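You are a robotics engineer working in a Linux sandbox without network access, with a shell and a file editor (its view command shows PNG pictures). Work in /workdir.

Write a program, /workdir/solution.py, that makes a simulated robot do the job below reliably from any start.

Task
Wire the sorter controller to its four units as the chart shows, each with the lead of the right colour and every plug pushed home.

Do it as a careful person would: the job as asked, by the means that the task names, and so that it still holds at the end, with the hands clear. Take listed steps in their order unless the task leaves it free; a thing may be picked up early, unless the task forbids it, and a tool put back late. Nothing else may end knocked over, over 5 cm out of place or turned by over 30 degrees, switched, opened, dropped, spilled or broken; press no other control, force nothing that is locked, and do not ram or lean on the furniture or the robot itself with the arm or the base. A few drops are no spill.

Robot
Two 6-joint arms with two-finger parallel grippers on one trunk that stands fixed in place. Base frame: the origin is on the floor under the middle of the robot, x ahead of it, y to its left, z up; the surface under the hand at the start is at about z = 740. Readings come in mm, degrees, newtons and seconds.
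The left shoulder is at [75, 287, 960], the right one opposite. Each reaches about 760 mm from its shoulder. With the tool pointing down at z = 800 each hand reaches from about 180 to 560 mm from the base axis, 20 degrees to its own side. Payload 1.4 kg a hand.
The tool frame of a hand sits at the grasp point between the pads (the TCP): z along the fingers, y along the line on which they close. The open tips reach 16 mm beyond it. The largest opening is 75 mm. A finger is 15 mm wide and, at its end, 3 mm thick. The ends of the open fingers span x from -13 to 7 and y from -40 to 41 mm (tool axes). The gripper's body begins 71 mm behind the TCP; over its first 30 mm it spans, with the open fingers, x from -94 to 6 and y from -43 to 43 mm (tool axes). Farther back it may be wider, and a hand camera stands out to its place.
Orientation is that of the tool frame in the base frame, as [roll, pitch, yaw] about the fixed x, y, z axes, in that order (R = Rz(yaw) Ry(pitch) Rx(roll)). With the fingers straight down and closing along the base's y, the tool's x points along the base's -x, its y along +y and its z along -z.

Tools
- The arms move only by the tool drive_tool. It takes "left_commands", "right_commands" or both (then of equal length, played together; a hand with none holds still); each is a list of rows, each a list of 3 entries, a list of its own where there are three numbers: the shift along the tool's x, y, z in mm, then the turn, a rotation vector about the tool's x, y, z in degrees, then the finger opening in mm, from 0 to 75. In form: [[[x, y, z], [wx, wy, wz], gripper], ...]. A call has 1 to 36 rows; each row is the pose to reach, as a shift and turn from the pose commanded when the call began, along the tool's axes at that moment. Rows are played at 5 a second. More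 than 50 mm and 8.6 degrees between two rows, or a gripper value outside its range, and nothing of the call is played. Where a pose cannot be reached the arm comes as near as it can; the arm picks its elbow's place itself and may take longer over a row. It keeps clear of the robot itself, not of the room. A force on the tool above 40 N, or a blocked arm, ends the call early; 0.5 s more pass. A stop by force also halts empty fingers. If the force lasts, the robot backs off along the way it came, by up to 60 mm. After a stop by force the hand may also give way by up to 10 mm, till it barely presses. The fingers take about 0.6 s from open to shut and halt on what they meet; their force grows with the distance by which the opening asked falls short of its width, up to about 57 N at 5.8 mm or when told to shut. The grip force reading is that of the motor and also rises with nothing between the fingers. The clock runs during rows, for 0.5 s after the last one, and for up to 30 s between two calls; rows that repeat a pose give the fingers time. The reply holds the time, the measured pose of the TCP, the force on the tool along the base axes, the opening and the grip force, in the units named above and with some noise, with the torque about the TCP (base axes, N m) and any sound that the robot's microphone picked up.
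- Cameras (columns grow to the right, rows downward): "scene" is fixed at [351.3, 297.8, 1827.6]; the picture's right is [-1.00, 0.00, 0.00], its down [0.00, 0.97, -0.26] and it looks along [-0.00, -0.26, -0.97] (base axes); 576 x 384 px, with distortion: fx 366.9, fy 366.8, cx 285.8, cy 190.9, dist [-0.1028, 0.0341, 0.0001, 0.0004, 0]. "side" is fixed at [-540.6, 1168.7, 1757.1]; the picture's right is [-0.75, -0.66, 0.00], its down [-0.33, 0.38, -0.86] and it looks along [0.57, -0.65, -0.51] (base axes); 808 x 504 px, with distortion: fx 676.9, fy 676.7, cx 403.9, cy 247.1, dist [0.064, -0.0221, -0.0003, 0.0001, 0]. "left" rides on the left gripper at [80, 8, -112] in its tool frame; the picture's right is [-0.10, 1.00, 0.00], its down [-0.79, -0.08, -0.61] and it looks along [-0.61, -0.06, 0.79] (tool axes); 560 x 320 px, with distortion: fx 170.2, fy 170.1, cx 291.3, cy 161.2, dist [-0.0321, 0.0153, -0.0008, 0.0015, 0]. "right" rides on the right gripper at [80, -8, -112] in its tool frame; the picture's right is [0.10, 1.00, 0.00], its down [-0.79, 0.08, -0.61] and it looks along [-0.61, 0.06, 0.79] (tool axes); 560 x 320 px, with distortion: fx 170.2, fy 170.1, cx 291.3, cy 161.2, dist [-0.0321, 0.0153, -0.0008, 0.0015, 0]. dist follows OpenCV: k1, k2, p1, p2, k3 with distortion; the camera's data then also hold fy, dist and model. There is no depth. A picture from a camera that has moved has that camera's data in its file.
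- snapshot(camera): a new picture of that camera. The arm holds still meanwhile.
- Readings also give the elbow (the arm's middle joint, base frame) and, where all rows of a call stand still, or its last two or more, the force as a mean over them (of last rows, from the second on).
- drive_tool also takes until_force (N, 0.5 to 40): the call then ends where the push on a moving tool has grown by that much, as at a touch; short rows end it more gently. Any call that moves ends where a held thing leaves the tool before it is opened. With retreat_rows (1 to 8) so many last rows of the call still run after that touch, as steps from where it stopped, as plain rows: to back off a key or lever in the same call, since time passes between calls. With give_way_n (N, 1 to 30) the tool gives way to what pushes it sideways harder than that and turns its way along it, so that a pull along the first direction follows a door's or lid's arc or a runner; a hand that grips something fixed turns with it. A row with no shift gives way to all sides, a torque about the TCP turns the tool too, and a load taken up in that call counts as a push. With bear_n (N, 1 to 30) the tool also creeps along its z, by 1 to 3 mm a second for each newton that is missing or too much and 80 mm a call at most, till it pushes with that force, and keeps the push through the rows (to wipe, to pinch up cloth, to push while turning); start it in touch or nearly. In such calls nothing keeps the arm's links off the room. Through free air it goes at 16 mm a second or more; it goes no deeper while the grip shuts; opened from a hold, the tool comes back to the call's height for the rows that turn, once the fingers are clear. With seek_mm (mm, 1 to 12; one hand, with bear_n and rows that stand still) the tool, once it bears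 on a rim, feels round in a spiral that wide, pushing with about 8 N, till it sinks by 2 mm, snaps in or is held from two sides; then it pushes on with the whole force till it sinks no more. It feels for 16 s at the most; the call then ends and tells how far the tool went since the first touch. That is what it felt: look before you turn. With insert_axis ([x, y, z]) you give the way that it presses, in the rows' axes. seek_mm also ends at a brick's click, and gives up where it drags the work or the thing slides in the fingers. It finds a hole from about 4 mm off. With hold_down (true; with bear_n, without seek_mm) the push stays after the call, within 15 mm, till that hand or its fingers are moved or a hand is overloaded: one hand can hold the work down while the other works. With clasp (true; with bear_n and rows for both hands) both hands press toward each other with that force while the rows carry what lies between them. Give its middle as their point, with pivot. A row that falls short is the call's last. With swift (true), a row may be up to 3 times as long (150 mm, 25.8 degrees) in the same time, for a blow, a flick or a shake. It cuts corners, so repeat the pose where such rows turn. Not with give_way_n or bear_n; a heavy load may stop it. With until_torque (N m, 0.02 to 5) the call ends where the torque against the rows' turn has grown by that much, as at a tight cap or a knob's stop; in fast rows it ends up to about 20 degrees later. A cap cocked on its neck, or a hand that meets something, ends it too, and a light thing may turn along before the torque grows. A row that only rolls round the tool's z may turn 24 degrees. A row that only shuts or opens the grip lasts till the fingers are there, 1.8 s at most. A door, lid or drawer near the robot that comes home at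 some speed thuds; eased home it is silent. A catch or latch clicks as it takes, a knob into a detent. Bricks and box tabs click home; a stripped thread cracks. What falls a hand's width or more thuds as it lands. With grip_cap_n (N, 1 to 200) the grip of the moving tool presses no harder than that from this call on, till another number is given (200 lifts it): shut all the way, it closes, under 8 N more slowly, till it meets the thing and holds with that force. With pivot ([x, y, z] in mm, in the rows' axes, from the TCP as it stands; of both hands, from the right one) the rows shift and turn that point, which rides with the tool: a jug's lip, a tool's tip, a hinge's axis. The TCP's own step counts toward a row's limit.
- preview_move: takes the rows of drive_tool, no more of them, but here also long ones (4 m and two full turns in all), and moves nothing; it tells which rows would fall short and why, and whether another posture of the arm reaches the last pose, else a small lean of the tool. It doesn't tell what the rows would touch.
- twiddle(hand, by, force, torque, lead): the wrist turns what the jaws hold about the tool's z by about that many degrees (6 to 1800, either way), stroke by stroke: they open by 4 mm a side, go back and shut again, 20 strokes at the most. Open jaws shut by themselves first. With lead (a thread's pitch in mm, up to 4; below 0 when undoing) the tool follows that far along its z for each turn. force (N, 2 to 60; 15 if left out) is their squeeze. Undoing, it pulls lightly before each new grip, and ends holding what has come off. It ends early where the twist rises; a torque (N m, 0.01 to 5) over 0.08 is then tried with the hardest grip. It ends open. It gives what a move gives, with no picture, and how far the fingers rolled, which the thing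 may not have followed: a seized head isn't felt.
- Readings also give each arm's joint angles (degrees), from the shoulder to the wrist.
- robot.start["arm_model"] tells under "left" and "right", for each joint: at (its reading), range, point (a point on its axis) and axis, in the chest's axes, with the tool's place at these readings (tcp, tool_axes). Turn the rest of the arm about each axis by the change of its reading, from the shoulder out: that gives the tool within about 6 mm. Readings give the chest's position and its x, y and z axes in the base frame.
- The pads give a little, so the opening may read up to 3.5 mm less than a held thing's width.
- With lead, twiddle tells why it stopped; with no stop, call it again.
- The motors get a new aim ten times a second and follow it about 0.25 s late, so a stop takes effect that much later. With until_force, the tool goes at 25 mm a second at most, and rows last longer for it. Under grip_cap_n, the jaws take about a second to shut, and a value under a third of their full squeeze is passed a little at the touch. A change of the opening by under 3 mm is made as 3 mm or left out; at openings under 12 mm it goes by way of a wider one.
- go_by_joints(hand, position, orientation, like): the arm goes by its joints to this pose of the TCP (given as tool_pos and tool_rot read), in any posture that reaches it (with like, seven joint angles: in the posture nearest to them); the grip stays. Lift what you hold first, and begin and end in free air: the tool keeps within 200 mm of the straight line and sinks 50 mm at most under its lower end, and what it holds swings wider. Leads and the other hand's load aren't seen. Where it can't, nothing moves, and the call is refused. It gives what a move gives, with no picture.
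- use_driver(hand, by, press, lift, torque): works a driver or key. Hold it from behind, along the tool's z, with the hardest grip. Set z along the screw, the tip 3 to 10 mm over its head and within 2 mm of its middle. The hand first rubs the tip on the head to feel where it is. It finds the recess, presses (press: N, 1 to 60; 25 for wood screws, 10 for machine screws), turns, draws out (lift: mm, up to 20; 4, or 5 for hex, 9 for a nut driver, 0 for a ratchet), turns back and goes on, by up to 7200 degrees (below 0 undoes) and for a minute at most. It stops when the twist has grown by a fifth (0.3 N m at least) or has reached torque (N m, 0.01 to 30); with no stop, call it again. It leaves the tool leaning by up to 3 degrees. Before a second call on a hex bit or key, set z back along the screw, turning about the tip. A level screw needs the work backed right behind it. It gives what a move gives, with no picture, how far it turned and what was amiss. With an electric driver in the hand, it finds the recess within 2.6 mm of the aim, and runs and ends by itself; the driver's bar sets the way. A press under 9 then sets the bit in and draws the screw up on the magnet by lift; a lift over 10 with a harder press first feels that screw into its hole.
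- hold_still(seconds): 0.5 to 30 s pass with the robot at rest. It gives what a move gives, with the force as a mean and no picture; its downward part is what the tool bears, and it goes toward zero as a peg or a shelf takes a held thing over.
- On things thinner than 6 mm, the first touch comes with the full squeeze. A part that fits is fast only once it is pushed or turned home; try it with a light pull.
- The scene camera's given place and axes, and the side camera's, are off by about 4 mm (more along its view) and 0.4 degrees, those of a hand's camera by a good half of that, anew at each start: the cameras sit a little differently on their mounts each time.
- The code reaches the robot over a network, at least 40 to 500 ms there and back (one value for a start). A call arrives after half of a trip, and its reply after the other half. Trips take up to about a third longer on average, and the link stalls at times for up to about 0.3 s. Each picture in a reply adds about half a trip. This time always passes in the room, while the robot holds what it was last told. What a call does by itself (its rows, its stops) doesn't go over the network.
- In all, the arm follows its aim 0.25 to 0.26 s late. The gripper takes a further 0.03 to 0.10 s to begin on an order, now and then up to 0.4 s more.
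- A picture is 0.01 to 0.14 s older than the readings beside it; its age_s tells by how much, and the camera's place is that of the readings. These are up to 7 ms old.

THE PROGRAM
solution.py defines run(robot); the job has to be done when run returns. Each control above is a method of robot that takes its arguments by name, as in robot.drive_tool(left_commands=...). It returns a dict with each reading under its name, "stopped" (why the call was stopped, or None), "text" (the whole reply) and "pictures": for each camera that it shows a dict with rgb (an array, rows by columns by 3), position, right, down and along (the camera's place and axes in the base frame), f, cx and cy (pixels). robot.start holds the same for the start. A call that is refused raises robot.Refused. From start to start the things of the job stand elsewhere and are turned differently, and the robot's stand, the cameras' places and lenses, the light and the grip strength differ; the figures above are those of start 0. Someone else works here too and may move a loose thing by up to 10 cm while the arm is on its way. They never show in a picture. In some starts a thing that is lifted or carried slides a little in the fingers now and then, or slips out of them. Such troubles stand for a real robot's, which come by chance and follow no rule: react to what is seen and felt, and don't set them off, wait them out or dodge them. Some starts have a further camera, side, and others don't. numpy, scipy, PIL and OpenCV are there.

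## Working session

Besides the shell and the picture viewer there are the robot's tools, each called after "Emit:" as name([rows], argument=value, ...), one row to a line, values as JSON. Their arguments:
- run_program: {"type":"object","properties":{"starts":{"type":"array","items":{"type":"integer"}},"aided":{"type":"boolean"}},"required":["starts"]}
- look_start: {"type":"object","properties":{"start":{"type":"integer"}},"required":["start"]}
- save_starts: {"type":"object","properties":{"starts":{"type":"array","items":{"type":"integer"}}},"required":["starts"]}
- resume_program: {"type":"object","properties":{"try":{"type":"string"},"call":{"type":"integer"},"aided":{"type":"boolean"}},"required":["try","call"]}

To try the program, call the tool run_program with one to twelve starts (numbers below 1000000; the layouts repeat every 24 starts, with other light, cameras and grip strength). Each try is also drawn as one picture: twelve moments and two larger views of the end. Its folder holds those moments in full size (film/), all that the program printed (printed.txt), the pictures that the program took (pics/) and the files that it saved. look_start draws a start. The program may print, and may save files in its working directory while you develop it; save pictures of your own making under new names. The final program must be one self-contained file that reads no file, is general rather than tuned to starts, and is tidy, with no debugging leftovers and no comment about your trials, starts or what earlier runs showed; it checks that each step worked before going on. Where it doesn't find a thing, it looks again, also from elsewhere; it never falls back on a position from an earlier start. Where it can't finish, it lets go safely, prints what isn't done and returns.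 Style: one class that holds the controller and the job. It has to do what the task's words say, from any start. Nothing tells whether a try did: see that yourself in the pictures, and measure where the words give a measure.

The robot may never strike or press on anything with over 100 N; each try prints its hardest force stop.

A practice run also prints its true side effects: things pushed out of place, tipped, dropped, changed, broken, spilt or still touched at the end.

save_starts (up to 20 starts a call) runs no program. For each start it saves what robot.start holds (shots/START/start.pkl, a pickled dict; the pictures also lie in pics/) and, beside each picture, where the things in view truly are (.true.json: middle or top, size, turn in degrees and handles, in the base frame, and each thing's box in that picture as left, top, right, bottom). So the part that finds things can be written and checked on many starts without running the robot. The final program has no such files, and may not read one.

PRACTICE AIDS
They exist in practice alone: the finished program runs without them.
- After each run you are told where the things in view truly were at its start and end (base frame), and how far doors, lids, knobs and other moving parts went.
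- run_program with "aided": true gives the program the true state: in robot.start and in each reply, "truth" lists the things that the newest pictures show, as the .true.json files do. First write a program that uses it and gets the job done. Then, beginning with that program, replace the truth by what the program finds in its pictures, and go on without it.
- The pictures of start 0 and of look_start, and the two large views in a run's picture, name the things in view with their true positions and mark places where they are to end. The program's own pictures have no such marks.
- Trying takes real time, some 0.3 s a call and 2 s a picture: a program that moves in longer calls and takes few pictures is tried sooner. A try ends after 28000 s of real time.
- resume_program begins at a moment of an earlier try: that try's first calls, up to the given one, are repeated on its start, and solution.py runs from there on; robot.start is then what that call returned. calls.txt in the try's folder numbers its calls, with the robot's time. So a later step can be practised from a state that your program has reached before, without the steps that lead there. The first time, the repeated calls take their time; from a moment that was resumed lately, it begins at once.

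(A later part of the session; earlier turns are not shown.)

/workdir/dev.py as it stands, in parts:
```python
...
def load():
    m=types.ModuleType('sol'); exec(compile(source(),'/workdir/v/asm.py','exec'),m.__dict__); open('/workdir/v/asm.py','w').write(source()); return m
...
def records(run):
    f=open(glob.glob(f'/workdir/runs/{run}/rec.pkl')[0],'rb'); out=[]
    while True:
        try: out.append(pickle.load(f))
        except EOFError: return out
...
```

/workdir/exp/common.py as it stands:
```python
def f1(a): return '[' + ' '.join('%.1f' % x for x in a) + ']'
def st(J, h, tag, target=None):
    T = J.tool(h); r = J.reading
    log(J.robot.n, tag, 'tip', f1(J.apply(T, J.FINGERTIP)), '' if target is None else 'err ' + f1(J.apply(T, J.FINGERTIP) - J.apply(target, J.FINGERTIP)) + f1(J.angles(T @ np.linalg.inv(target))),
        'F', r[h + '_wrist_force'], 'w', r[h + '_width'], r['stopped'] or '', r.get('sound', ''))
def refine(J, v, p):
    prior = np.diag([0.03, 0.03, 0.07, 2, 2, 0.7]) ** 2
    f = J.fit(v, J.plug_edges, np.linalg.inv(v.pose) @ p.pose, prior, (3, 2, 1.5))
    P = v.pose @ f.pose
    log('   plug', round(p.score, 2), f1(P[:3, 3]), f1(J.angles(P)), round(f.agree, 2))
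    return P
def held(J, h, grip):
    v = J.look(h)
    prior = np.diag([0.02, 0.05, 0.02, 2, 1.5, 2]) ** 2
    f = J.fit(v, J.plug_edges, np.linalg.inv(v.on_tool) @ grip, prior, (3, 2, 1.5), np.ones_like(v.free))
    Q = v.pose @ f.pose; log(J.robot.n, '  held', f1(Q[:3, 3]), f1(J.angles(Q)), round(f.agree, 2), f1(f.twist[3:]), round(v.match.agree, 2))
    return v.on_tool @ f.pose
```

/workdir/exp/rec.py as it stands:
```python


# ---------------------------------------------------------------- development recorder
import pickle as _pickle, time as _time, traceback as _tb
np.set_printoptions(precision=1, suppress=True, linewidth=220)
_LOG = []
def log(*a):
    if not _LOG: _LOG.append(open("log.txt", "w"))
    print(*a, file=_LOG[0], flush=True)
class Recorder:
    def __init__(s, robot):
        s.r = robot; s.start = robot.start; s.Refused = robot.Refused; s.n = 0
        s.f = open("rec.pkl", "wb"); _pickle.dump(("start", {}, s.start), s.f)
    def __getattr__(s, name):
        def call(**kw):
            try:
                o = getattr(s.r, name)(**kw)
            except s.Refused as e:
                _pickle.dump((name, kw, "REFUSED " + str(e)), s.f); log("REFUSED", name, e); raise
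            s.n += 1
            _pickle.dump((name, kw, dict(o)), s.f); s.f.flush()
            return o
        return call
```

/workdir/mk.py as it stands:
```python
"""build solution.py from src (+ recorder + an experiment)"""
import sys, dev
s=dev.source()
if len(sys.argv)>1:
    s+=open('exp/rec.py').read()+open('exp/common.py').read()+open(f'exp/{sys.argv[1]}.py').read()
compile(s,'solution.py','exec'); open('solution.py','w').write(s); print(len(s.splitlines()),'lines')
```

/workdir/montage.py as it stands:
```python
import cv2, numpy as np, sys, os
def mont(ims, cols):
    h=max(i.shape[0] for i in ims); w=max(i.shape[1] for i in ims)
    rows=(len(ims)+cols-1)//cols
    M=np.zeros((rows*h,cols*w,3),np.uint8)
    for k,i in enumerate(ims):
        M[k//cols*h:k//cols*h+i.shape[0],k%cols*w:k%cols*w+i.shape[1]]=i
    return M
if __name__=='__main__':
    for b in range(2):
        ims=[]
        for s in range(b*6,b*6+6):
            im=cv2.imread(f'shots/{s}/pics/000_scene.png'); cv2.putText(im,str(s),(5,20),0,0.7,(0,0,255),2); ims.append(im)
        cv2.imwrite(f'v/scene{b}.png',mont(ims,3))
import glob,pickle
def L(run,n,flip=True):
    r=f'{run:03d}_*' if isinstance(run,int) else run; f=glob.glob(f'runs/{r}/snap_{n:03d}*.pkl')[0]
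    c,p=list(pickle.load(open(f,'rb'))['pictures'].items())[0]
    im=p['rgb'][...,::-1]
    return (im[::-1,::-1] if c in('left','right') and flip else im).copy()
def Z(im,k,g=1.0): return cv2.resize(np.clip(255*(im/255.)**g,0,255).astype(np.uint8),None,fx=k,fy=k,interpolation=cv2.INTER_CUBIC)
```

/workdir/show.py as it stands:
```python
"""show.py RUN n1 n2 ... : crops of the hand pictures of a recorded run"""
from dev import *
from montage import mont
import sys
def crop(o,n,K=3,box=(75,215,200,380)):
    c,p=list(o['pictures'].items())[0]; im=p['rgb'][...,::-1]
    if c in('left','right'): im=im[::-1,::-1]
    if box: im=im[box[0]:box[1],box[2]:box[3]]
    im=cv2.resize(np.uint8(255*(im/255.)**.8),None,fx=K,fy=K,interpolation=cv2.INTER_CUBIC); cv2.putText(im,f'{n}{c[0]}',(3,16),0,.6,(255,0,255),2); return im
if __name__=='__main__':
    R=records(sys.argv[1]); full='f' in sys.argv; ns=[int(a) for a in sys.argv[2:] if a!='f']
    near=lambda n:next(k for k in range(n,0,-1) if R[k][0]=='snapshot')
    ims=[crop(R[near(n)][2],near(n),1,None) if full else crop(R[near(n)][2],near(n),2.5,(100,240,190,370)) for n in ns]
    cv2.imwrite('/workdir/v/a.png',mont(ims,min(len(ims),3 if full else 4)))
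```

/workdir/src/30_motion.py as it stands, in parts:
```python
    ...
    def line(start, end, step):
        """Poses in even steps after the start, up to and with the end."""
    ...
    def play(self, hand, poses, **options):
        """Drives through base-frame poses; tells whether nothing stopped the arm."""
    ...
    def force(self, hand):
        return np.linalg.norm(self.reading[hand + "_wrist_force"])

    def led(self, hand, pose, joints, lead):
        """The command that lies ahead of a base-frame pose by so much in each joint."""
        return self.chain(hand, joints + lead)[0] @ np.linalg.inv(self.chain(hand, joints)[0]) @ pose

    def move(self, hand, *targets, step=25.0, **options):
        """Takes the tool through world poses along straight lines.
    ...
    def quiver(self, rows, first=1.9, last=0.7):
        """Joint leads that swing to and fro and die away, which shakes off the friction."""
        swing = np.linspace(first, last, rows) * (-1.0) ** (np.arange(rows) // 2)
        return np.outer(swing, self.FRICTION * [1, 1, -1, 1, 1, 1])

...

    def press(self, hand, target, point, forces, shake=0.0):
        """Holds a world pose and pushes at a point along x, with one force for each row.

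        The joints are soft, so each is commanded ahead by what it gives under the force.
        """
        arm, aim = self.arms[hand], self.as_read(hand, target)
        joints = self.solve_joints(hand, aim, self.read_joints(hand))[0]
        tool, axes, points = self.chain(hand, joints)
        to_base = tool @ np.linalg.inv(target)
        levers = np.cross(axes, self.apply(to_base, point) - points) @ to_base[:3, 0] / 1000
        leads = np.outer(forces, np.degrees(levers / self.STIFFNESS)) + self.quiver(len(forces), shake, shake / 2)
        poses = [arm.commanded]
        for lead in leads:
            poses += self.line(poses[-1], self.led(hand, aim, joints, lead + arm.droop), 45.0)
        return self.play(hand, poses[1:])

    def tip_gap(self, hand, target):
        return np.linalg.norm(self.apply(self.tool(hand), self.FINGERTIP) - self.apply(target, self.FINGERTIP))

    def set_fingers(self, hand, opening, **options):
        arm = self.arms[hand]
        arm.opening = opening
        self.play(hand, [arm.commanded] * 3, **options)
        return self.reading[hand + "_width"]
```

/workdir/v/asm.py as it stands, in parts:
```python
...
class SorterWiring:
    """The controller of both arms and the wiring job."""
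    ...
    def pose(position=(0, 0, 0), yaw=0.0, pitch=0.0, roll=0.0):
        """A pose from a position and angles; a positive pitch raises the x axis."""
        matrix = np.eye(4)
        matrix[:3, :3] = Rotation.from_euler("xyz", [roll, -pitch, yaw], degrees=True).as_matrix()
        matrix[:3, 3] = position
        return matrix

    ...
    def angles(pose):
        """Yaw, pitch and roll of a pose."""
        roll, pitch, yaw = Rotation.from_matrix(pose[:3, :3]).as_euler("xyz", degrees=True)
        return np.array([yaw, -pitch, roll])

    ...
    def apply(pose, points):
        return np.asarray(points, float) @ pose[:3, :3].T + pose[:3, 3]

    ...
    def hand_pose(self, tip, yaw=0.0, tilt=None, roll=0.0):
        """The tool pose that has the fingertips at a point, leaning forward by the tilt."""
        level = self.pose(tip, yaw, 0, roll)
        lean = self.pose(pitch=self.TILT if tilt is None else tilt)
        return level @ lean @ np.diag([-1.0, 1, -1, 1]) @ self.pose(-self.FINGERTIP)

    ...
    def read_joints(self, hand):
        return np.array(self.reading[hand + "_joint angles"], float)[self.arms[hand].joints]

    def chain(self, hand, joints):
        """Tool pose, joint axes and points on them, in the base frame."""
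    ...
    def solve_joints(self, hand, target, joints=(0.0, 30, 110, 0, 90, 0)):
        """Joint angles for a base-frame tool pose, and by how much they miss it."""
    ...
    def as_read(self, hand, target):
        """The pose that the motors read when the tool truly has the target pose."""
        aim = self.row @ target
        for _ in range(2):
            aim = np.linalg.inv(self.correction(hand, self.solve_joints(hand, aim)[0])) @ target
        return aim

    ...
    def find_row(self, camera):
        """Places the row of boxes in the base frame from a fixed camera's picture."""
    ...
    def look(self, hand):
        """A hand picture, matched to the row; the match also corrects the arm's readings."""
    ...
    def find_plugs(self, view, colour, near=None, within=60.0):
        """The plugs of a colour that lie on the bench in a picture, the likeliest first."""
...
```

View /workdir/v/a.png

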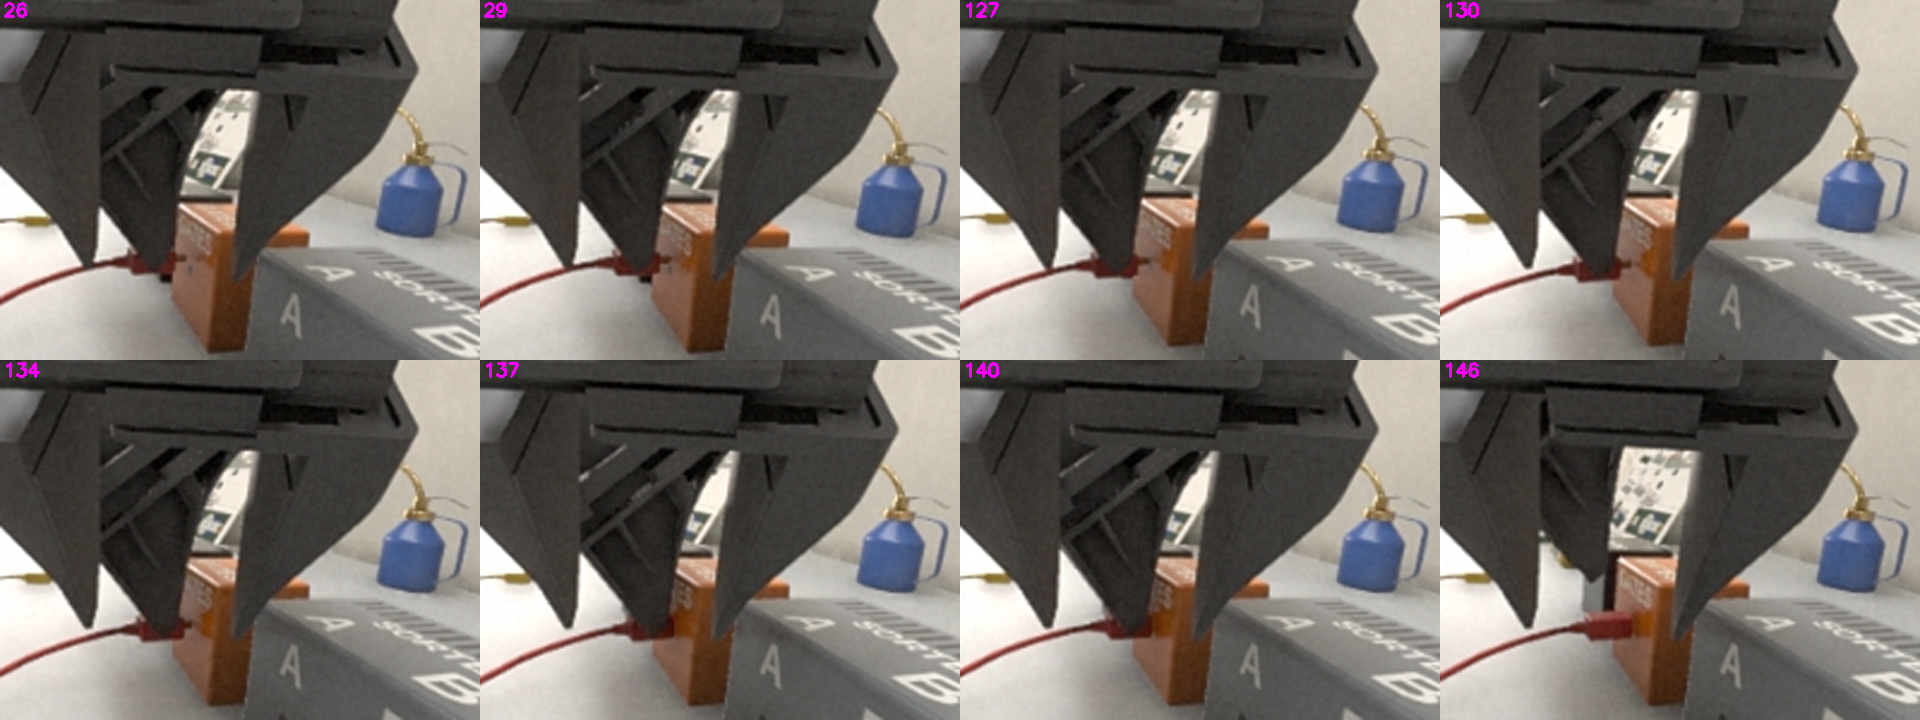

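```bash
cd /workdir && python3 - <<'E'
import re
s=open('src/30_motion.py').read()
a=s.index('    def press('); b=s.index('    def tip_gap(')
s=s[:a]+'''    def press(self, hand, target, point, forces, shake=0.0):
        """Holds a world pose and pushes at a point, with one force vector for each row.

        The joints are soft, so each is commanded ahead by what it gives under the force.
        """
        arm, aim = self.arms[hand], self.as_read(hand, target)
        joints = self.solve_joints(hand, aim, self.read_joints(hand))[0]
        tool, axes, points = self.chain(hand, joints)
        to_base = tool @ np.linalg.inv(target)
        levers = np.cross(axes, self.apply(to_base, point) - points) @ to_base[:3, :3] / 1000
        leads = np.degrees(forces @ levers.T / self.STIFFNESS) + self.quiver(len(forces), shake, shake / 2)
        poses = [arm.commanded]
        for lead in leads:
            poses += self.line(poses[-1], self.led(hand, aim, joints, lead + arm.droop), 45.0)
        return self.play(hand, poses[1:])

'''+s[b:]
open('src/30_motion.py','w').write(s)
import pickle
for k in (2,19,12,20):
    st=pickle.load(open(f'shots/{k}/start.pkl','rb')); print(k,st['left_tool_pos'])
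E
cat > exp/e4.py <<'E'
def run(robot):
    J = SorterWiring(Recorder(robot))
    J.row, sc = J.find_row("scene")
    cases = CASES
    h, colour, sock = min(cases, key=lambda c: np.linalg.norm(np.subtract(c[0], robot.start['left_tool_pos'])))[1:]
    sg = 1 if h == 'left' else -1
    J.arms[h].opening = 34
    J.move(h, J.hand_pose((-170, 300 * sg, 200), 0, 30), J.hand_pose((-165, 300 * sg, 125), 0, 30))
    v = J.look(h)
    p = max(J.find_plugs(v, colour), key=lambda p: sg * p.pose[1, 3] * (p.score > 1.5))
    P = p.pose
    for back, up in ((15, 40), (6, 18), (0, 1.5)):
        yaw = J.angles(P)[0]; G = J.pose((P[0, 3], P[1, 3], 0), yaw)
        T = J.hand_pose(J.apply(G, (-21 - back, 0, up)), yaw)
        J.move(h, T, step=20 if up == 40 else 6)
        v = J.look(h); st(J, h, f'looked {v.match.agree:.2f}', T)
        ps = J.find_plugs(v, colour, P[:2, 3])
        if ps: P = refine(J, v, ps[0])
    J.set_fingers(h, 0); st(J, h, 'shut')
    grip0 = held(J, h, np.linalg.inv(J.tool(h)) @ P); grip = grip0
    S = lambda x, y=0, z=0: J.pose((x, J.SOCKETS[sock] + y, J.SOCKET_Z + z))
    L = J.PIN[colour]
    J.move(h, J.pose((-25, 0, 45)) @ J.tool(h), S(-45, 0, 10) @ np.linalg.inv(grip), step=15); grip = held(J, h, grip0)
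    T = S(-L - 6) @ np.linalg.inv(grip); J.move(h, T, step=6); st(J, h, 'stand', T); grip = held(J, h, grip0)
    def where(): return (J.tool(h) @ grip @ J.pose((L, 0, 0)))[:3, 3] - S(0)[:3, 3]
    def rel(): return f1(where())
    X = lambda fs: np.outer(fs, (1, 0, 0))
    def press(y, z, forces, shake=0):
        x = where()[0]; J.press(h, S(x - L, y, z) @ np.linalg.inv(grip), S(x)[:3, 3], np.array(forces, float), shake)
    def spiral(fx, a, n=24):
        k = np.arange(1, n + 1); r = a * (0.35 + 0.65 * k / n)
        return np.vstack([X([fx / 2, fx]), np.c_[np.full(n, fx), r * np.cos(k * np.pi / 4), r * np.sin(k * np.pi / 4)], X([fx, fx])])
    def approach(dy, dz):
        J.move(h, S(-L - 6, dy, dz) @ np.linalg.inv(grip), step=5); a = rel()
        J.move(h, S(-L + 1, dy, dz) @ np.linalg.inv(grip), step=2.5); return a + rel()
    log('flat', approach(0, 12))
    for fx in (2, 4):
        out = []
        for fy, fz in ((2, 0), (-2, 0), (3.5, 0), (-3.5, 0), (0, 2), (0, -2), (0, 3.5), (0, -3.5)):
            press(0, 12, [(fx, fy / 2, fz / 2), (fx, fy, fz), (fx, fy, fz)]); out.append(rel())
        log(fx, *out)
    grip = held(J, h, grip0)
    for k, (dy, dz, fx, amp) in enumerate([(4, 0, 3, 3.5), (-4, 0, 3, 3.5), (0, 4, 3, 3.5), (0, -4, 3, 3.5), (4, 3, 2, 3), (-4, -3, 2, 3), (0, 0, 3, 3.5)]):
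        a = approach(dy, dz)
        press(dy, dz, spiral(fx, amp)); b = rel()
        if k in (1, 3, 6):
            y, z = where()[1:]
            press(y, z, X([4, 7, 10, 13, 13, 9, 5, 3]), 0.5); b += ' 13N' + rel()
            press(y, z, X([0, -1.5, -2.5, -2.5])); b += ' pull' + rel()
        log(J.robot.n, (dy, dz, fx, amp), a, '->', b, J.reading['stopped'] or '', J.reading.get('heard', ''))
        if k < 6:
            for F in (1.5, 5, 9, 13):
                if where()[0] > 0.5:
                    y, z = where()[1:]; press(y, z, X([0, -F / 2, -F, -F / 2, 0])); log('     out', F, rel())
        if k in (3, 6): grip = held(J, h, grip0)
    y, z = where()[1:]
    for F in (13, 16, 19, 22, 25, 28):
        press(y, z, X([*np.linspace(4, F, 5), F, F, *np.linspace(F, 3, 4)]), 0.5)
        log(J.robot.n, 'peak', F, rel(), J.reading['stopped'] or '', J.reading.get('heard', ''))
        if J.reading.get('heard'): break
    grip = held(J, h, grip0)
    y, z = where()[1:]; press(y, z, X([0, -2, -4, -4])); log('pull', rel())
    press(y, z, X([0, 0]), 0.5)
    J.set_fingers(h, 30); st(J, h, 'opened')
    J.move(h, J.pose((-25, 0, 30)) @ J.tool(h), step=8); v = J.look(h)
    J.move(h, J.hand_pose((-90, J.SOCKETS[sock] - 40 * sg, 110), 0, 20)); v = J.look(h)
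E
python3 - <<'E'
import pickle
c=[(pickle.load(open(f'/workdir/shots/{k}/start.pkl','rb'))['left_tool_pos'],*r) for k,r in ((2,('left','yellow','SENSOR')),(19,('left','red','GATES')),(12,('right','blue','COUNTER')),(20,('right','white','BELT')))]
s=open('/workdir/exp/e4.py').read().replace('CASES',repr(c)); open('/workdir/exp/e4.py','w').write(s)
E
python3 mk.py e4
```

```text
2 [270.8, 41.9, 990.0]
19 [258.3, 83.5, 1026.5]
12 [292.6, 161.4, 989.8]
20 [290.9, 165.0, 989.6]
820 lines
```

Emit:
run_program(starts=[2,19,12,20])

```text
start 2: the program ran to its end; ended at 158 s after 81 calls; force stops 0; side effects: none; picture: runs/012_start2/film.png
truly, at the start (base frame, mm): yellow lead middle [332.0, 160.0, 743.0]; yellow plug middle [441.0, 344.0, 747.0], turned -96.0 degrees; yellow plug middle [400.0, -44.0, 747.0], turned -96.0 degrees; red lead middle [387.0, 143.0, 743.0]; red plug middle [447.0, 289.0, 747.0], turned -89.0 degrees; red plug middle [452.0, -1.0, 747.0], turned -89.0 degrees; white lead middle [304.0, -298.0, 713.0]; white plug middle [404.0, -121.0, 749.0], turned -97.0 degrees; white plug middle [355.0, -509.0, 752.0], turned -115.0 degrees; blue lead middle [394.0, -271.0, 743.0]; blue plug middle [498.0, -151.0, 747.0], turned -107.0 degrees; blue plug middle [413.0, -429.0, 747.0], turned -107.0 degrees
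truly, at the end (base frame, mm): yellow lead middle [345.0, 72.0, 747.0]; yellow plug middle [524.0, 195.0, 778.0], turned -89.0 degrees; yellow plug middle [400.0, -48.0, 747.0], turned -63.0 degrees; red lead middle [387.0, 143.0, 743.0]; red plug middle [447.0, 289.0, 747.0], turned -89.0 degrees; red plug middle [452.0, -1.0, 747.0], turned -89.0 degrees; white lead middle [304.0, -298.0, 713.0]; white plug middle [404.0, -121.0, 749.0], turned -97.0 degrees; white plug middle [355.0, -509.0, 752.0], turned -115.0 degrees; blue lead middle [394.0, -271.0, 743.0]; blue plug middle [498.0, -151.0, 747.0], turned -107.0 degrees; blue plug middle [413.0, -429.0, 747.0], turned -107.0 degrees; scrap tray middle [608.0, 480.0, 755.0], turned -90.0 degrees

start 19: the program ran to its end; ended at 149 s after 75 calls; force stops 0; side effects: none; picture: runs/012_start19/film.png
truly, at the start (base frame, mm): yellow lead middle [363.0, 182.0, 743.0]; yellow plug middle [435.0, 384.0, 747.0], turned -85.0 degrees; yellow plug middle [468.0, -5.0, 747.0], turned -85.0 degrees; red lead middle [421.0, 200.0, 743.0]; red plug middle [477.0, 347.0, 747.0], turned -87.0 degrees; red plug middle [490.0, 58.0, 747.0], turned -87.0 degrees; white lead middle [329.0, -224.0, 741.0]; white plug middle [460.0, -56.0, 747.0], turned -104.0 degrees; white plug middle [366.0, -434.0, 747.0], turned -104.0 degrees; blue lead middle [461.0, -319.0, 743.0]; blue plug middle [463.0, -160.0, 747.0], turned -67.0 degrees; blue plug middle [577.0, -427.0, 747.0], turned -67.0 degrees
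truly, at the end (base frame, mm): yellow lead middle [366.0, 179.0, 743.0]; yellow plug middle [435.0, 384.0, 747.0], turned -84.0 degrees; yellow plug middle [466.0, -30.0, 747.0], turned -101.0 degrees; red lead middle [421.0, 55.0, 754.0]; red plug middle [523.0, 139.0, 778.0], turned -89.0 degrees; red plug middle [488.0, 43.0, 747.0], turned -13.0 degrees; white lead middle [329.0, -224.0, 741.0]; white plug middle [460.0, -56.0, 747.0], turned -104.0 degrees; white plug middle [366.0, -434.0, 747.0], turned -104.0 degrees; blue lead middle [461.0, -319.0, 743.0]; blue plug middle [463.0, -160.0, 747.0], turned -67.0 degrees; blue plug middle [577.0, -427.0, 747.0], turned -67.0 degrees; wiring chart middle [732.0, 9.0, 873.0], turned -92.0 degrees

start 12: the program ran to its end; ended at 142 s after 74 calls; force stops 0; side effects: none; picture: runs/012_start12/film.png
truly, at the start (base frame, mm): yellow lead middle [305.0, 224.0, 717.0]; yellow plug middle [398.0, 406.0, 749.0], turned -92.0 degrees; yellow plug middle [382.0, 33.0, 749.0], turned -95.0 degrees; red lead middle [410.0, 169.0, 743.0]; red plug middle [439.0, 324.0, 747.0], turned -77.0 degrees; red plug middle [504.0, 41.0, 747.0], turned -77.0 degrees; white lead middle [338.0, -176.0, 743.0]; white plug middle [455.0, -2.0, 747.0], turned -102.0 degrees; white plug middle [398.0, -380.0, 747.0], turned -97.0 degrees; blue lead middle [421.0, -234.0, 743.0]; blue plug middle [482.0, -88.0, 747.0], turned -89.0 degrees; blue plug middle [489.0, -378.0, 747.0], turned -89.0 degrees
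truly, at the end (base frame, mm): yellow lead middle [305.0, 224.0, 717.0]; yellow plug middle [398.0, 406.0, 749.0], turned -92.0 degrees; yellow plug middle [382.0, 33.0, 749.0], turned -95.0 degrees; red lead middle [410.0, 169.0, 743.0]; red plug middle [439.0, 324.0, 747.0], turned -77.0 degrees; red plug middle [504.0, 41.0, 747.0], turned -77.0 degrees; white lead middle [338.0, -176.0, 743.0]; white plug middle [455.0, -2.0, 747.0], turned -102.0 degrees; white plug middle [398.0, -380.0, 747.0], turned -97.0 degrees; blue lead middle [439.0, -148.0, 753.0]; blue plug middle [494.0, -25.0, 747.0], turned -106.0 degrees; blue plug middle [525.0, -285.0, 778.0], turned -90.0 degrees; sorting cup middle [543.0, -535.0, 762.0], turned -90.0 degrees; bearing ball middle [447.0, -613.0, 761.0], turned -90.0 degrees; bearing ball middle [489.0, -613.0, 761.0], turned -90.0 degrees; bearing ball middle [447.0, -655.0, 761.0], turned -90.0 degrees

start 20: the program ran to its end; ended at 167 s after 87 calls; force stops 0; side effects: none; picture: runs/012_start20/film.png
truly, at the start (base frame, mm): yellow lead middle [335.0, 225.0, 743.0]; yellow plug middle [429.0, 418.0, 747.0], turned -91.0 degrees; yellow plug middle [419.0, 28.0, 747.0], turned -91.0 degrees; red lead middle [422.0, 160.0, 743.0]; red plug middle [455.0, 314.0, 747.0], turned -79.0 degrees; red plug middle [513.0, 30.0, 747.0], turned -79.0 degrees; white lead middle [362.0, -220.0, 743.0]; white plug middle [472.0, -37.0, 747.0], turned -97.0 degrees; white plug middle [426.0, -424.0, 747.0], turned -97.0 degrees; blue lead middle [374.0, -226.0, 743.0]; blue plug middle [438.0, -81.0, 747.0], turned -90.0 degrees; blue plug middle [440.0, -371.0, 747.0], turned -90.0 degrees
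truly, at the end (base frame, mm): yellow lead middle [335.0, 225.0, 743.0]; yellow plug middle [429.0, 418.0, 747.0], turned -91.0 degrees; yellow plug middle [419.0, 28.0, 747.0], turned -91.0 degrees; red lead middle [422.0, 160.0, 743.0]; red plug middle [455.0, 314.0, 747.0], turned -79.0 degrees; red plug middle [513.0, 30.0, 747.0], turned -79.0 degrees; white lead middle [373.0, -83.0, 749.0]; white plug middle [473.0, -34.0, 747.0], turned -140.0 degrees; white plug middle [524.0, -180.0, 778.0], turned -90.0 degrees; blue lead middle [374.0, -226.0, 743.0]; blue plug middle [438.0, -81.0, 747.0], turned -90.0 degrees; blue plug middle [440.0, -371.0, 747.0], turned -90.0 degrees; wiring chart middle [752.0, 52.0, 873.0], turned -82.0 degrees; sorting cup middle [543.0, -535.0, 762.0], turned -90.0 degrees
```

```bash
cd /workdir; for s in 2 19 12 20; do echo == $s; tail -n +7 runs/012_start$s/log.txt | cut -c1-220; done
```

```text
== 2
10 shut tip [-105.2 442.7 2.6]  F [-1.2, 0.5, 1.1] w 15.0  
11   held [-87.8 440.6 8.4] [-4.6 1.7 0.8] 0.89 [-0.1 -0.1 1.3] 0.9
13   held [-43.7 291.6 47.7] [-0.7 0.5 0.5] 0.83 [0.4 -0.4 -0.2] 0.91
14 stand tip [-37.1 290.9 32.7] err [0.3 -0.2 -0.2][-0.1 -0.0 -0.3] F [-1.0, -0.8, 0.2] w 14.8  
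15   held [-19.4 287.6 37.7] [-0.3 -0.4 -0.1] 0.79 [0.1 0.1 -0.1] 0.89
flat [-5.8 0.7 12.3][-0.3 0.1 12.3]
2 [0.3 7.6 12.7] [-0.0 -7.2 13.2] [0.3 18.8 12.2] [0.0 -17.1 14.7] [1.0 -12.4 15.3] [-0.0 -5.0 13.4] [1.4 -4.7 14.9] [-0.1 -2.2 12.2]
4 [1.2 3.0 12.8] [0.9 -5.1 13.3] [0.9 12.1 12.5] [0.6 -13.0 14.3] [1.8 -7.9 14.4] [1.0 -7.8 13.2] [2.1 -7.3 15.5] [0.4 -4.1 11.1]
34   held [-13.3 284.7 48.8] [-0.7 0.6 -0.9] 0.81 [0.2 -0.3 0.0] 0.88
37 (4, 0, 3, 3.5) [-0.7 8.6 1.9][-0.8 7.2 -0.6] -> [0.2 12.3 0.1]  
42 (-4, 0, 3, 3.5) [-0.9 -0.7 1.0][-0.8 -0.3 0.3] -> [3.1 -1.1 3.0] 13N[4.9 -0.2 3.0] pull[1.3 -0.9 1.4]  
     out 1.5 [2.3 -0.5 2.0]
     out 5 [-0.3 2.3 0.5]
47 (0, 4, 3, 3.5) [-1.3 0.4 6.7][-0.7 2.5 5.3] -> [0.5 9.9 5.2]  
52 (0, -4, 3, 3.5) [-1.2 3.3 -0.8][-0.8 4.5 -2.1] -> [0.6 6.5 -1.0] 13N[0.7 7.1 -0.8] pull[-6.7 7.6 -6.2]  
53   held [-19.9 298.5 32.6] [0.2 -1.2 0.4] 0.82 [-0.6 -0.1 0.1] 0.93
56 (4, 3, 2, 3) [-4.5 7.2 2.2][-1.0 7.7 1.8] -> [-0.6 12.3 2.0]  
59 (-4, -3, 2, 3) [-0.1 -2.8 0.3][0.5 -0.5 0.2] -> [3.6 -1.0 2.7]  
     out 1.5 [2.7 0.2 2.4]
     out 5 [2.0 0.4 2.6]
     out 9 [-0.2 1.2 -0.9]
67 (0, 0, 3, 3.5) [-0.6 -0.5 1.2][1.8 0.7 1.9] -> [3.9 0.7 3.1] 13N[6.7 0.6 3.6] pull[5.3 -0.8 1.9]  
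68   held [-7.2 289.9 39.5] [-0.1 -0.8 -0.2] 0.78 [-0.4 -0.0 -0.0] 0.92
69 peak 13 [9.4 1.3 3.2]  
70 peak 16 [9.4 1.2 2.7]  
71 peak 19 [9.9 1.3 2.9]  
72 peak 22 [10.0 1.4 2.9]  
73 peak 25 [10.9 1.0 2.5] stopped in row 11 (left hand): the arm was blocked; the commanded pose is now the measured one snap
74   held [-2.8 289.8 38.9] [-0.3 -1.8 -0.1] 0.75 [-0.5 -0.5 -0.6] 0.91
pull [9.1 -1.0 -0.5]
77 opened tip [-18.5 292.2 34.0]  F [0.7, -0.4, -0.2] w 29.8  
== 19
10 shut tip [-62.9 392.6 3.2]  F [-0.4, -0.2, 0.5] w 14.6  
11   held [-50.9 392.8 8.3] [0.3 1.5 0.5] 0.49 [1.8 0.9 0.7] 0.81
13   held [-41.9 191.9 47.2] [0.2 -3.3 0.7] 0.79 [2.9 0.6 -1.3] 0.92
14 stand tip [-29.3 186.4 34.0] err [1.9 1.8 0.2][0.1 0.2 0.4] F [-0.4, 0.2, 0.3] w 14.6  
15   held [-15.6 185.2 39.9] [-0.4 4.3 0.4] 0.75 [2.2 0.4 1.0] 0.92
flat [-5.7 1.3 11.7][-5.3 2.2 7.4]
2 [-4.7 9.6 6.3] [-5.3 -4.6 6.8] [-4.7 21.8 5.3] [-6.0 -16.0 8.9] [-4.6 -7.6 8.9] [-5.5 -1.7 7.6] [-4.5 -2.1 9.4] [-5.9 0.4 7.8]
4 [-4.3 3.7 8.2] [-5.4 -3.5 8.6] [-4.2 13.5 8.0] [-5.4 -13.3 9.8] [-4.0 -8.7 10.3] [-4.7 -7.6 9.5] [-3.6 -7.3 10.6] [-5.0 -4.0 9.2]
34   held [-16.2 180.7 46.3] [-0.2 -3.2 -0.9] 0.74 [1.4 0.6 0.3] 0.9
37 (4, 0, 3, 3.5) [-6.6 6.2 -0.2][-6.2 5.8 -3.7] -> [-6.0 11.3 -3.8]  
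42 (-4, 0, 3, 3.5) [-7.2 -1.6 -1.3][-5.8 -0.8 -4.1] -> [-5.4 -4.5 -3.9] 13N[-5.3 -4.5 -4.0] pull[-7.4 -6.3 -5.2]  
45 (0, 4, 3, 3.5) [-7.2 1.8 1.1][-6.2 2.1 -1.1] -> [-6.3 8.2 -1.7]  
50 (0, -4, 3, 3.5) [-7.6 1.8 -3.1][-6.0 2.1 -9.9] -> [-5.4 4.5 -9.3] 13N[-5.5 4.6 -10.0] pull[-11.8 4.4 -13.8]  
51   held [-19.2 190.9 23.2] [-0.5 -1.8 0.3] 0.77 [3.2 0.2 -0.9] 0.87
54 (4, 3, 2, 3) [-7.3 6.4 -1.2][-3.9 6.8 -0.3] -> [-2.8 -0.2 2.3]  
57 (-4, -3, 2, 3) [-3.7 -2.4 1.7][-2.1 -0.8 1.0] -> [-0.8 -0.7 2.0]  
62 (0, 0, 3, 3.5) [-1.4 -0.4 1.8][-1.4 -0.2 1.6] -> [-0.2 -0.2 2.2] 13N[1.4 -0.3 2.6] pull[-0.2 -1.0 1.6]  
63   held [-10.6 184.0 38.8] [0.3 -0.9 -0.1] 0.72 [2.7 0.8 -1.4] 0.92
64 peak 13 [1.4 -0.3 1.6]  
65 peak 16 [1.9 -0.4 1.6]  
66 peak 19 [2.3 -0.2 1.8]  
67 peak 22 [5.6 0.2 1.6]  snap
68   held [-7.3 183.5 39.6] [-1.5 2.2 1.0] 0.64 [1.5 -0.0 -0.1] 0.94
pull [0.3 -2.9 1.0]
71 opened tip [-18.1 180.8 37.0]  F [1.2, -0.6, -0.1] w 29.7  
== 12
10 shut tip [-54.8 -383.9 4.1]  F [-1.0, 1.5, 0.6] w 14.6  
11   held [-47.6 -385.1 7.4] [-0.3 0.7 0.2] 0.41 [-0.7 -2.2 1.0] 0.89
13   held [-46.7 -293.9 47.4] [0.2 0.7 -0.0] 0.53 [-0.7 -0.1 0.4] 0.94
14 stand tip [-29.1 -289.1 34.9] err [-3.4 -0.2 1.0][-0.0 -0.5 0.0] F [-5.1, -0.1, 2.8] w 14.6  
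15   held [-21.3 -290.3 39.9] [0.6 -1.6 -0.4] 0.65 [0.5 -0.1 0.9] 0.91
flat [-10.4 -0.2 6.1][-9.4 -1.2 4.1]
2 [-9.1 2.1 4.8] [-9.8 -4.5 5.4] [-10.4 17.0 7.4] [-10.5 -15.6 8.4] [-9.8 -6.9 10.3] [-10.7 -3.9 9.3] [-9.5 -4.0 11.0] [-11.0 -2.0 9.3]
4 [-9.7 2.5 10.4] [-9.6 -4.8 10.6] [-9.6 13.3 11.0] [-9.8 -12.5 10.6] [-9.4 -7.6 11.2] [-10.1 -5.5 10.3] [-9.1 -5.6 11.5] [-10.5 -4.6 9.8]
34   held [-22.3 -295.2 48.4] [-0.9 0.9 -0.8] 0.58 [1.9 -0.7 2.3] 0.9
37 (4, 0, 3, 3.5) [-6.6 0.2 2.9][-4.5 0.1 2.7] -> [-1.5 -0.4 3.6]  
42 (-4, 0, 3, 3.5) [-2.3 -3.0 3.0][-2.1 -3.4 2.9] -> [-1.2 -3.0 3.7] 13N[-0.7 -1.6 4.0] pull[-2.1 -1.4 2.9]  
45 (0, 4, 3, 3.5) [-2.4 -0.7 3.4][-2.5 -0.5 2.9] -> [-1.7 -1.1 3.8]  
50 (0, -4, 3, 3.5) [-1.8 -0.8 2.4][-1.6 -0.6 2.2] -> [-0.3 -1.6 3.2] 13N[0.0 -2.6 3.7] pull[-1.6 -2.1 2.9]  
51   held [-15.6 -290.6 39.8] [0.4 -2.2 -0.0] 0.61 [0.6 -0.4 1.0] 0.92
54 (4, 3, 2, 3) [-2.6 1.3 1.6][-2.7 1.6 1.3] -> [-2.2 0.4 2.1]  
57 (-4, -3, 2, 3) [-2.7 -1.7 0.9][-2.3 -2.1 1.0] -> [-1.8 -1.6 1.4]  
62 (0, 0, 3, 3.5) [-2.3 0.9 1.4][-2.1 -0.9 1.0] -> [-1.6 -0.0 1.9] 13N[-1.5 -0.6 1.9] pull[-2.9 0.7 0.8]  
63   held [-16.0 -290.1 38.5] [0.0 1.0 0.0] 0.47 [0.2 -0.5 0.6] 0.93
64 peak 13 [-1.6 0.1 2.0]  
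65 peak 16 [-0.6 -0.1 2.0]  
66 peak 19 [3.3 0.5 2.1]  snap
67   held [-10.3 -290.1 38.7] [-0.2 0.0 -0.1] 0.63 [0.5 -1.1 0.8] 0.96
pull [0.9 -0.9 -0.2]
70 opened tip [-15.9 -287.8 35.5]  F [0.3, 0.7, -0.6] w 29.8  
== 20
14 stand tip [-35.9 -186.5 33.7] err [-0.6 -0.9 0.5][-0.1 -0.0 0.2] F [-2.3, -0.5, -0.1] w 14.8  
15   held [-16.5 -185.2 38.4] [0.2 -0.2 0.1] 0.46 [-0.0 -1.3 0.4] 0.94
flat [-6.5 -0.7 10.5][0.9 -1.3 13.5]
2 [1.0 6.1 14.4] [1.8 -8.4 13.1] [1.1 17.9 15.3] [1.5 -21.1 12.6] [1.4 -10.2 13.1] [0.6 -4.7 12.4] [1.9 -4.6 13.8] [-1.9 -4.9 5.7]
4 [1.5 3.7 9.1] [2.3 -4.7 8.9] [1.6 13.6 10.4] [2.3 -14.7 8.9] [2.8 -12.0 9.7] [1.6 -9.7 8.8] [2.7 -9.8 11.6] [1.0 -7.6 9.2]
34   held [-10.0 -196.6 47.2] [-1.2 0.2 -1.1] 0.88 [-0.8 -3.1 0.9] 0.93
37 (4, 0, 3, 3.5) [-0.4 6.8 3.3][0.6 3.9 -1.2] -> [2.5 -1.0 1.2]  
     out 1.5 [1.5 -1.1 0.8]
     out 5 [1.3 -1.4 0.6]
     out 9 [0.7 1.7 -3.4]
     out 13 [0.6 3.6 -6.5]
46 (-4, 0, 3, 3.5) [-0.1 -1.9 1.8][1.1 -3.8 0.8] -> [2.8 -2.3 1.2] 13N[5.3 -2.0 1.5] pull[2.9 0.2 -0.1]  
     out 1.5 [3.7 -0.1 0.7]
     out 5 [3.7 -0.5 0.5]
     out 9 [0.5 1.6 -2.6]
52 (0, 4, 3, 3.5) [-7.1 -0.1 1.7][-0.0 -1.7 4.0] -> [1.4 6.8 4.6]  
     out 1.5 [-0.3 6.9 5.0]
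58 (0, -4, 3, 3.5) [-2.7 1.2 -1.3][0.4 0.1 -3.5] -> [1.5 7.0 -3.0] 13N[1.5 7.3 -2.1] pull[-8.2 7.3 -8.2]  
59   held [-15.9 -174.9 29.4] [0.6 -2.8 -0.1] 0.29 [0.8 -0.7 0.4] 0.94
62 (4, 3, 2, 3) [-3.1 2.9 2.8][2.5 4.4 4.9] -> [3.5 6.8 2.4]  
     out 1.5 [2.3 6.6 1.8]
     out 5 [-0.3 7.0 -1.3]
67 (-4, -3, 2, 3) [-5.1 -3.1 -4.1][2.4 -3.7 -1.7] -> [4.7 0.6 0.4]  
     out 1.5 [2.4 2.9 0.1]
     out 5 [2.2 2.5 0.2]
     out 9 [-0.5 3.3 -4.8]
75 (0, 0, 3, 3.5) [-4.1 0.8 -1.4][2.7 -1.0 1.3] -> [4.7 1.1 0.8] 13N[7.0 1.0 1.0] pull[5.1 3.0 -0.1]  
76   held [-5.7 -181.5 37.9] [0.7 0.4 -0.1] 0.34 [-0.3 -0.3 0.3] 0.94
77 peak 13 [7.0 2.4 1.2]  
78 peak 16 [8.0 1.8 1.2]  
79 peak 19 [11.8 1.8 1.0]  snap
80   held [0.3 -182.1 37.8] [0.4 0.3 -0.0] 0.34 [0.1 -0.8 0.7] 0.94
pull [8.2 4.9 -0.9]
83 opened tip [-19.8 -181.8 33.1]  F [-0.7, -0.2, -0.1] w 29.8  
```

```bash
cd /workdir && for s in 19 12 20; do echo == $s; head -n 9 runs/012_start$s/log.txt | cut -c1-160; done; python3 - <<'E'
from dev import *
from montage import mont
from show import crop
ims=[]
for s in (2,19,12,20):
    R=records(f'012_start{s}')
    for n in (5,7,9,11,15): ims.append(crop(R[n][2],n,3.4,(125,225,215,325)))
cv2.imwrite('v/a.png',mont(ims,5))
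E
```

```text
== 19
5 looked 0.88 tip [-89.8 392.6 37.0] err [-6.0 1.9 -3.0][-0.2 -0.2 -0.1] F [-2.0, -1.1, 1.3] w 33.9  
   plug 1.9 [-47.0 392.9 6.9] [2.9 0.0 0.2] 0.92
7 looked 0.83 tip [-72.3 393.8 17.7] err [1.7 2.3 -0.3][0.1 0.0 0.3] F [-1.4, -0.9, 0.9] w 33.9  
   plug 1.81 [-47.9 392.7 7.0] [3.7 0.1 0.6] 0.75
9 looked 0.80 tip [-64.1 392.8 3.1] err [4.7 1.5 1.6][-0.2 0.9 -0.2] F [-1.8, 0.6, 0.4] w 33.9  
   plug 1.53 [-52.3 391.3 7.6] [0.5 0.5 0.4] 0.5
10 shut tip [-62.9 392.6 3.2]  F [-0.4, -0.2, 0.5] w 14.6  
11   held [-50.9 392.8 8.3] [0.3 1.5 0.5] 0.49 [1.8 0.9 0.7] 0.81
13   held [-41.9 191.9 47.2] [0.2 -3.3 0.7] 0.79 [2.9 0.6 -1.3] 0.92
== 12
5 looked 0.96 tip [-76.4 -381.7 31.8] err [-4.6 0.6 -8.2][0.3 -0.9 0.7] F [-1.7, 0.6, 0.9] w 34.1  
   plug 1.81 [-36.6 -382.4 7.4] [-0.2 -0.3 -0.1] 0.88
7 looked 0.79 tip [-62.7 -383.5 17.9] err [0.9 -1.2 -0.1][-0.2 0.1 -0.2] F [-0.2, -0.3, 0.5] w 34.1  
   plug 1.69 [-36.4 -382.2 7.1] [0.8 -0.4 -0.4] 0.84
9 looked 0.86 tip [-54.6 -384.3 5.0] err [2.8 -1.8 3.5][-0.1 0.8 -0.1] F [-2.0, -0.1, 0.9] w 34.1  
   plug 1.26 [-46.7 -382.7 6.8] [-0.4 0.4 -0.1] 0.5
10 shut tip [-54.8 -383.9 4.1]  F [-1.0, 1.5, 0.6] w 14.6  
11   held [-47.6 -385.1 7.4] [-0.3 0.7 0.2] 0.41 [-0.7 -2.2 1.0] 0.89
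13   held [-46.7 -293.9 47.4] [0.2 0.7 -0.0] 0.53 [-0.7 -0.1 0.4] 0.94
== 20
5 looked 0.89 tip [-136.1 -425.0 36.4] err [-2.2 0.5 -3.6][0.2 -0.3 0.0] F [-1.0, 1.1, 0.9] w 34.4  
7 looked 0.79 tip [-125.4 -428.5 18.5] err [-0.4 -1.8 0.5][-0.3 0.3 0.0] F [-2.0, 0.6, 0.1] w 34.4  
9 looked 0.86 tip [-117.4 -430.0 3.1] err [1.7 -2.4 1.6][-0.3 0.8 -0.2] F [-1.0, 0.0, 1.1] w 34.4  
10 shut tip [-116.8 -429.8 3.2]  F [-1.6, 0.5, 2.5] w 14.8  
11   held [-97.8 -431.6 6.9] [-7.7 -0.7 -0.0] 0.33 [0.7 -1.0 0.0] 0.87
13   held [-46.4 -188.7 47.1] [0.1 0.8 0.1] 0.29 [0.0 -0.1 1.0] 0.92
14 stand tip [-35.9 -186.5 33.7] err [-0.6 -0.9 0.5][-0.1 -0.0 0.2] F [-2.3, -0.5, -0.1] w 14.8  
15   held [-16.5 -185.2 38.4] [0.2 -0.2 0.1] 0.46 [-0.0 -1.3 0.4] 0.94
flat [-6.5 -0.7 10.5][0.9 -1.3 13.5]
```

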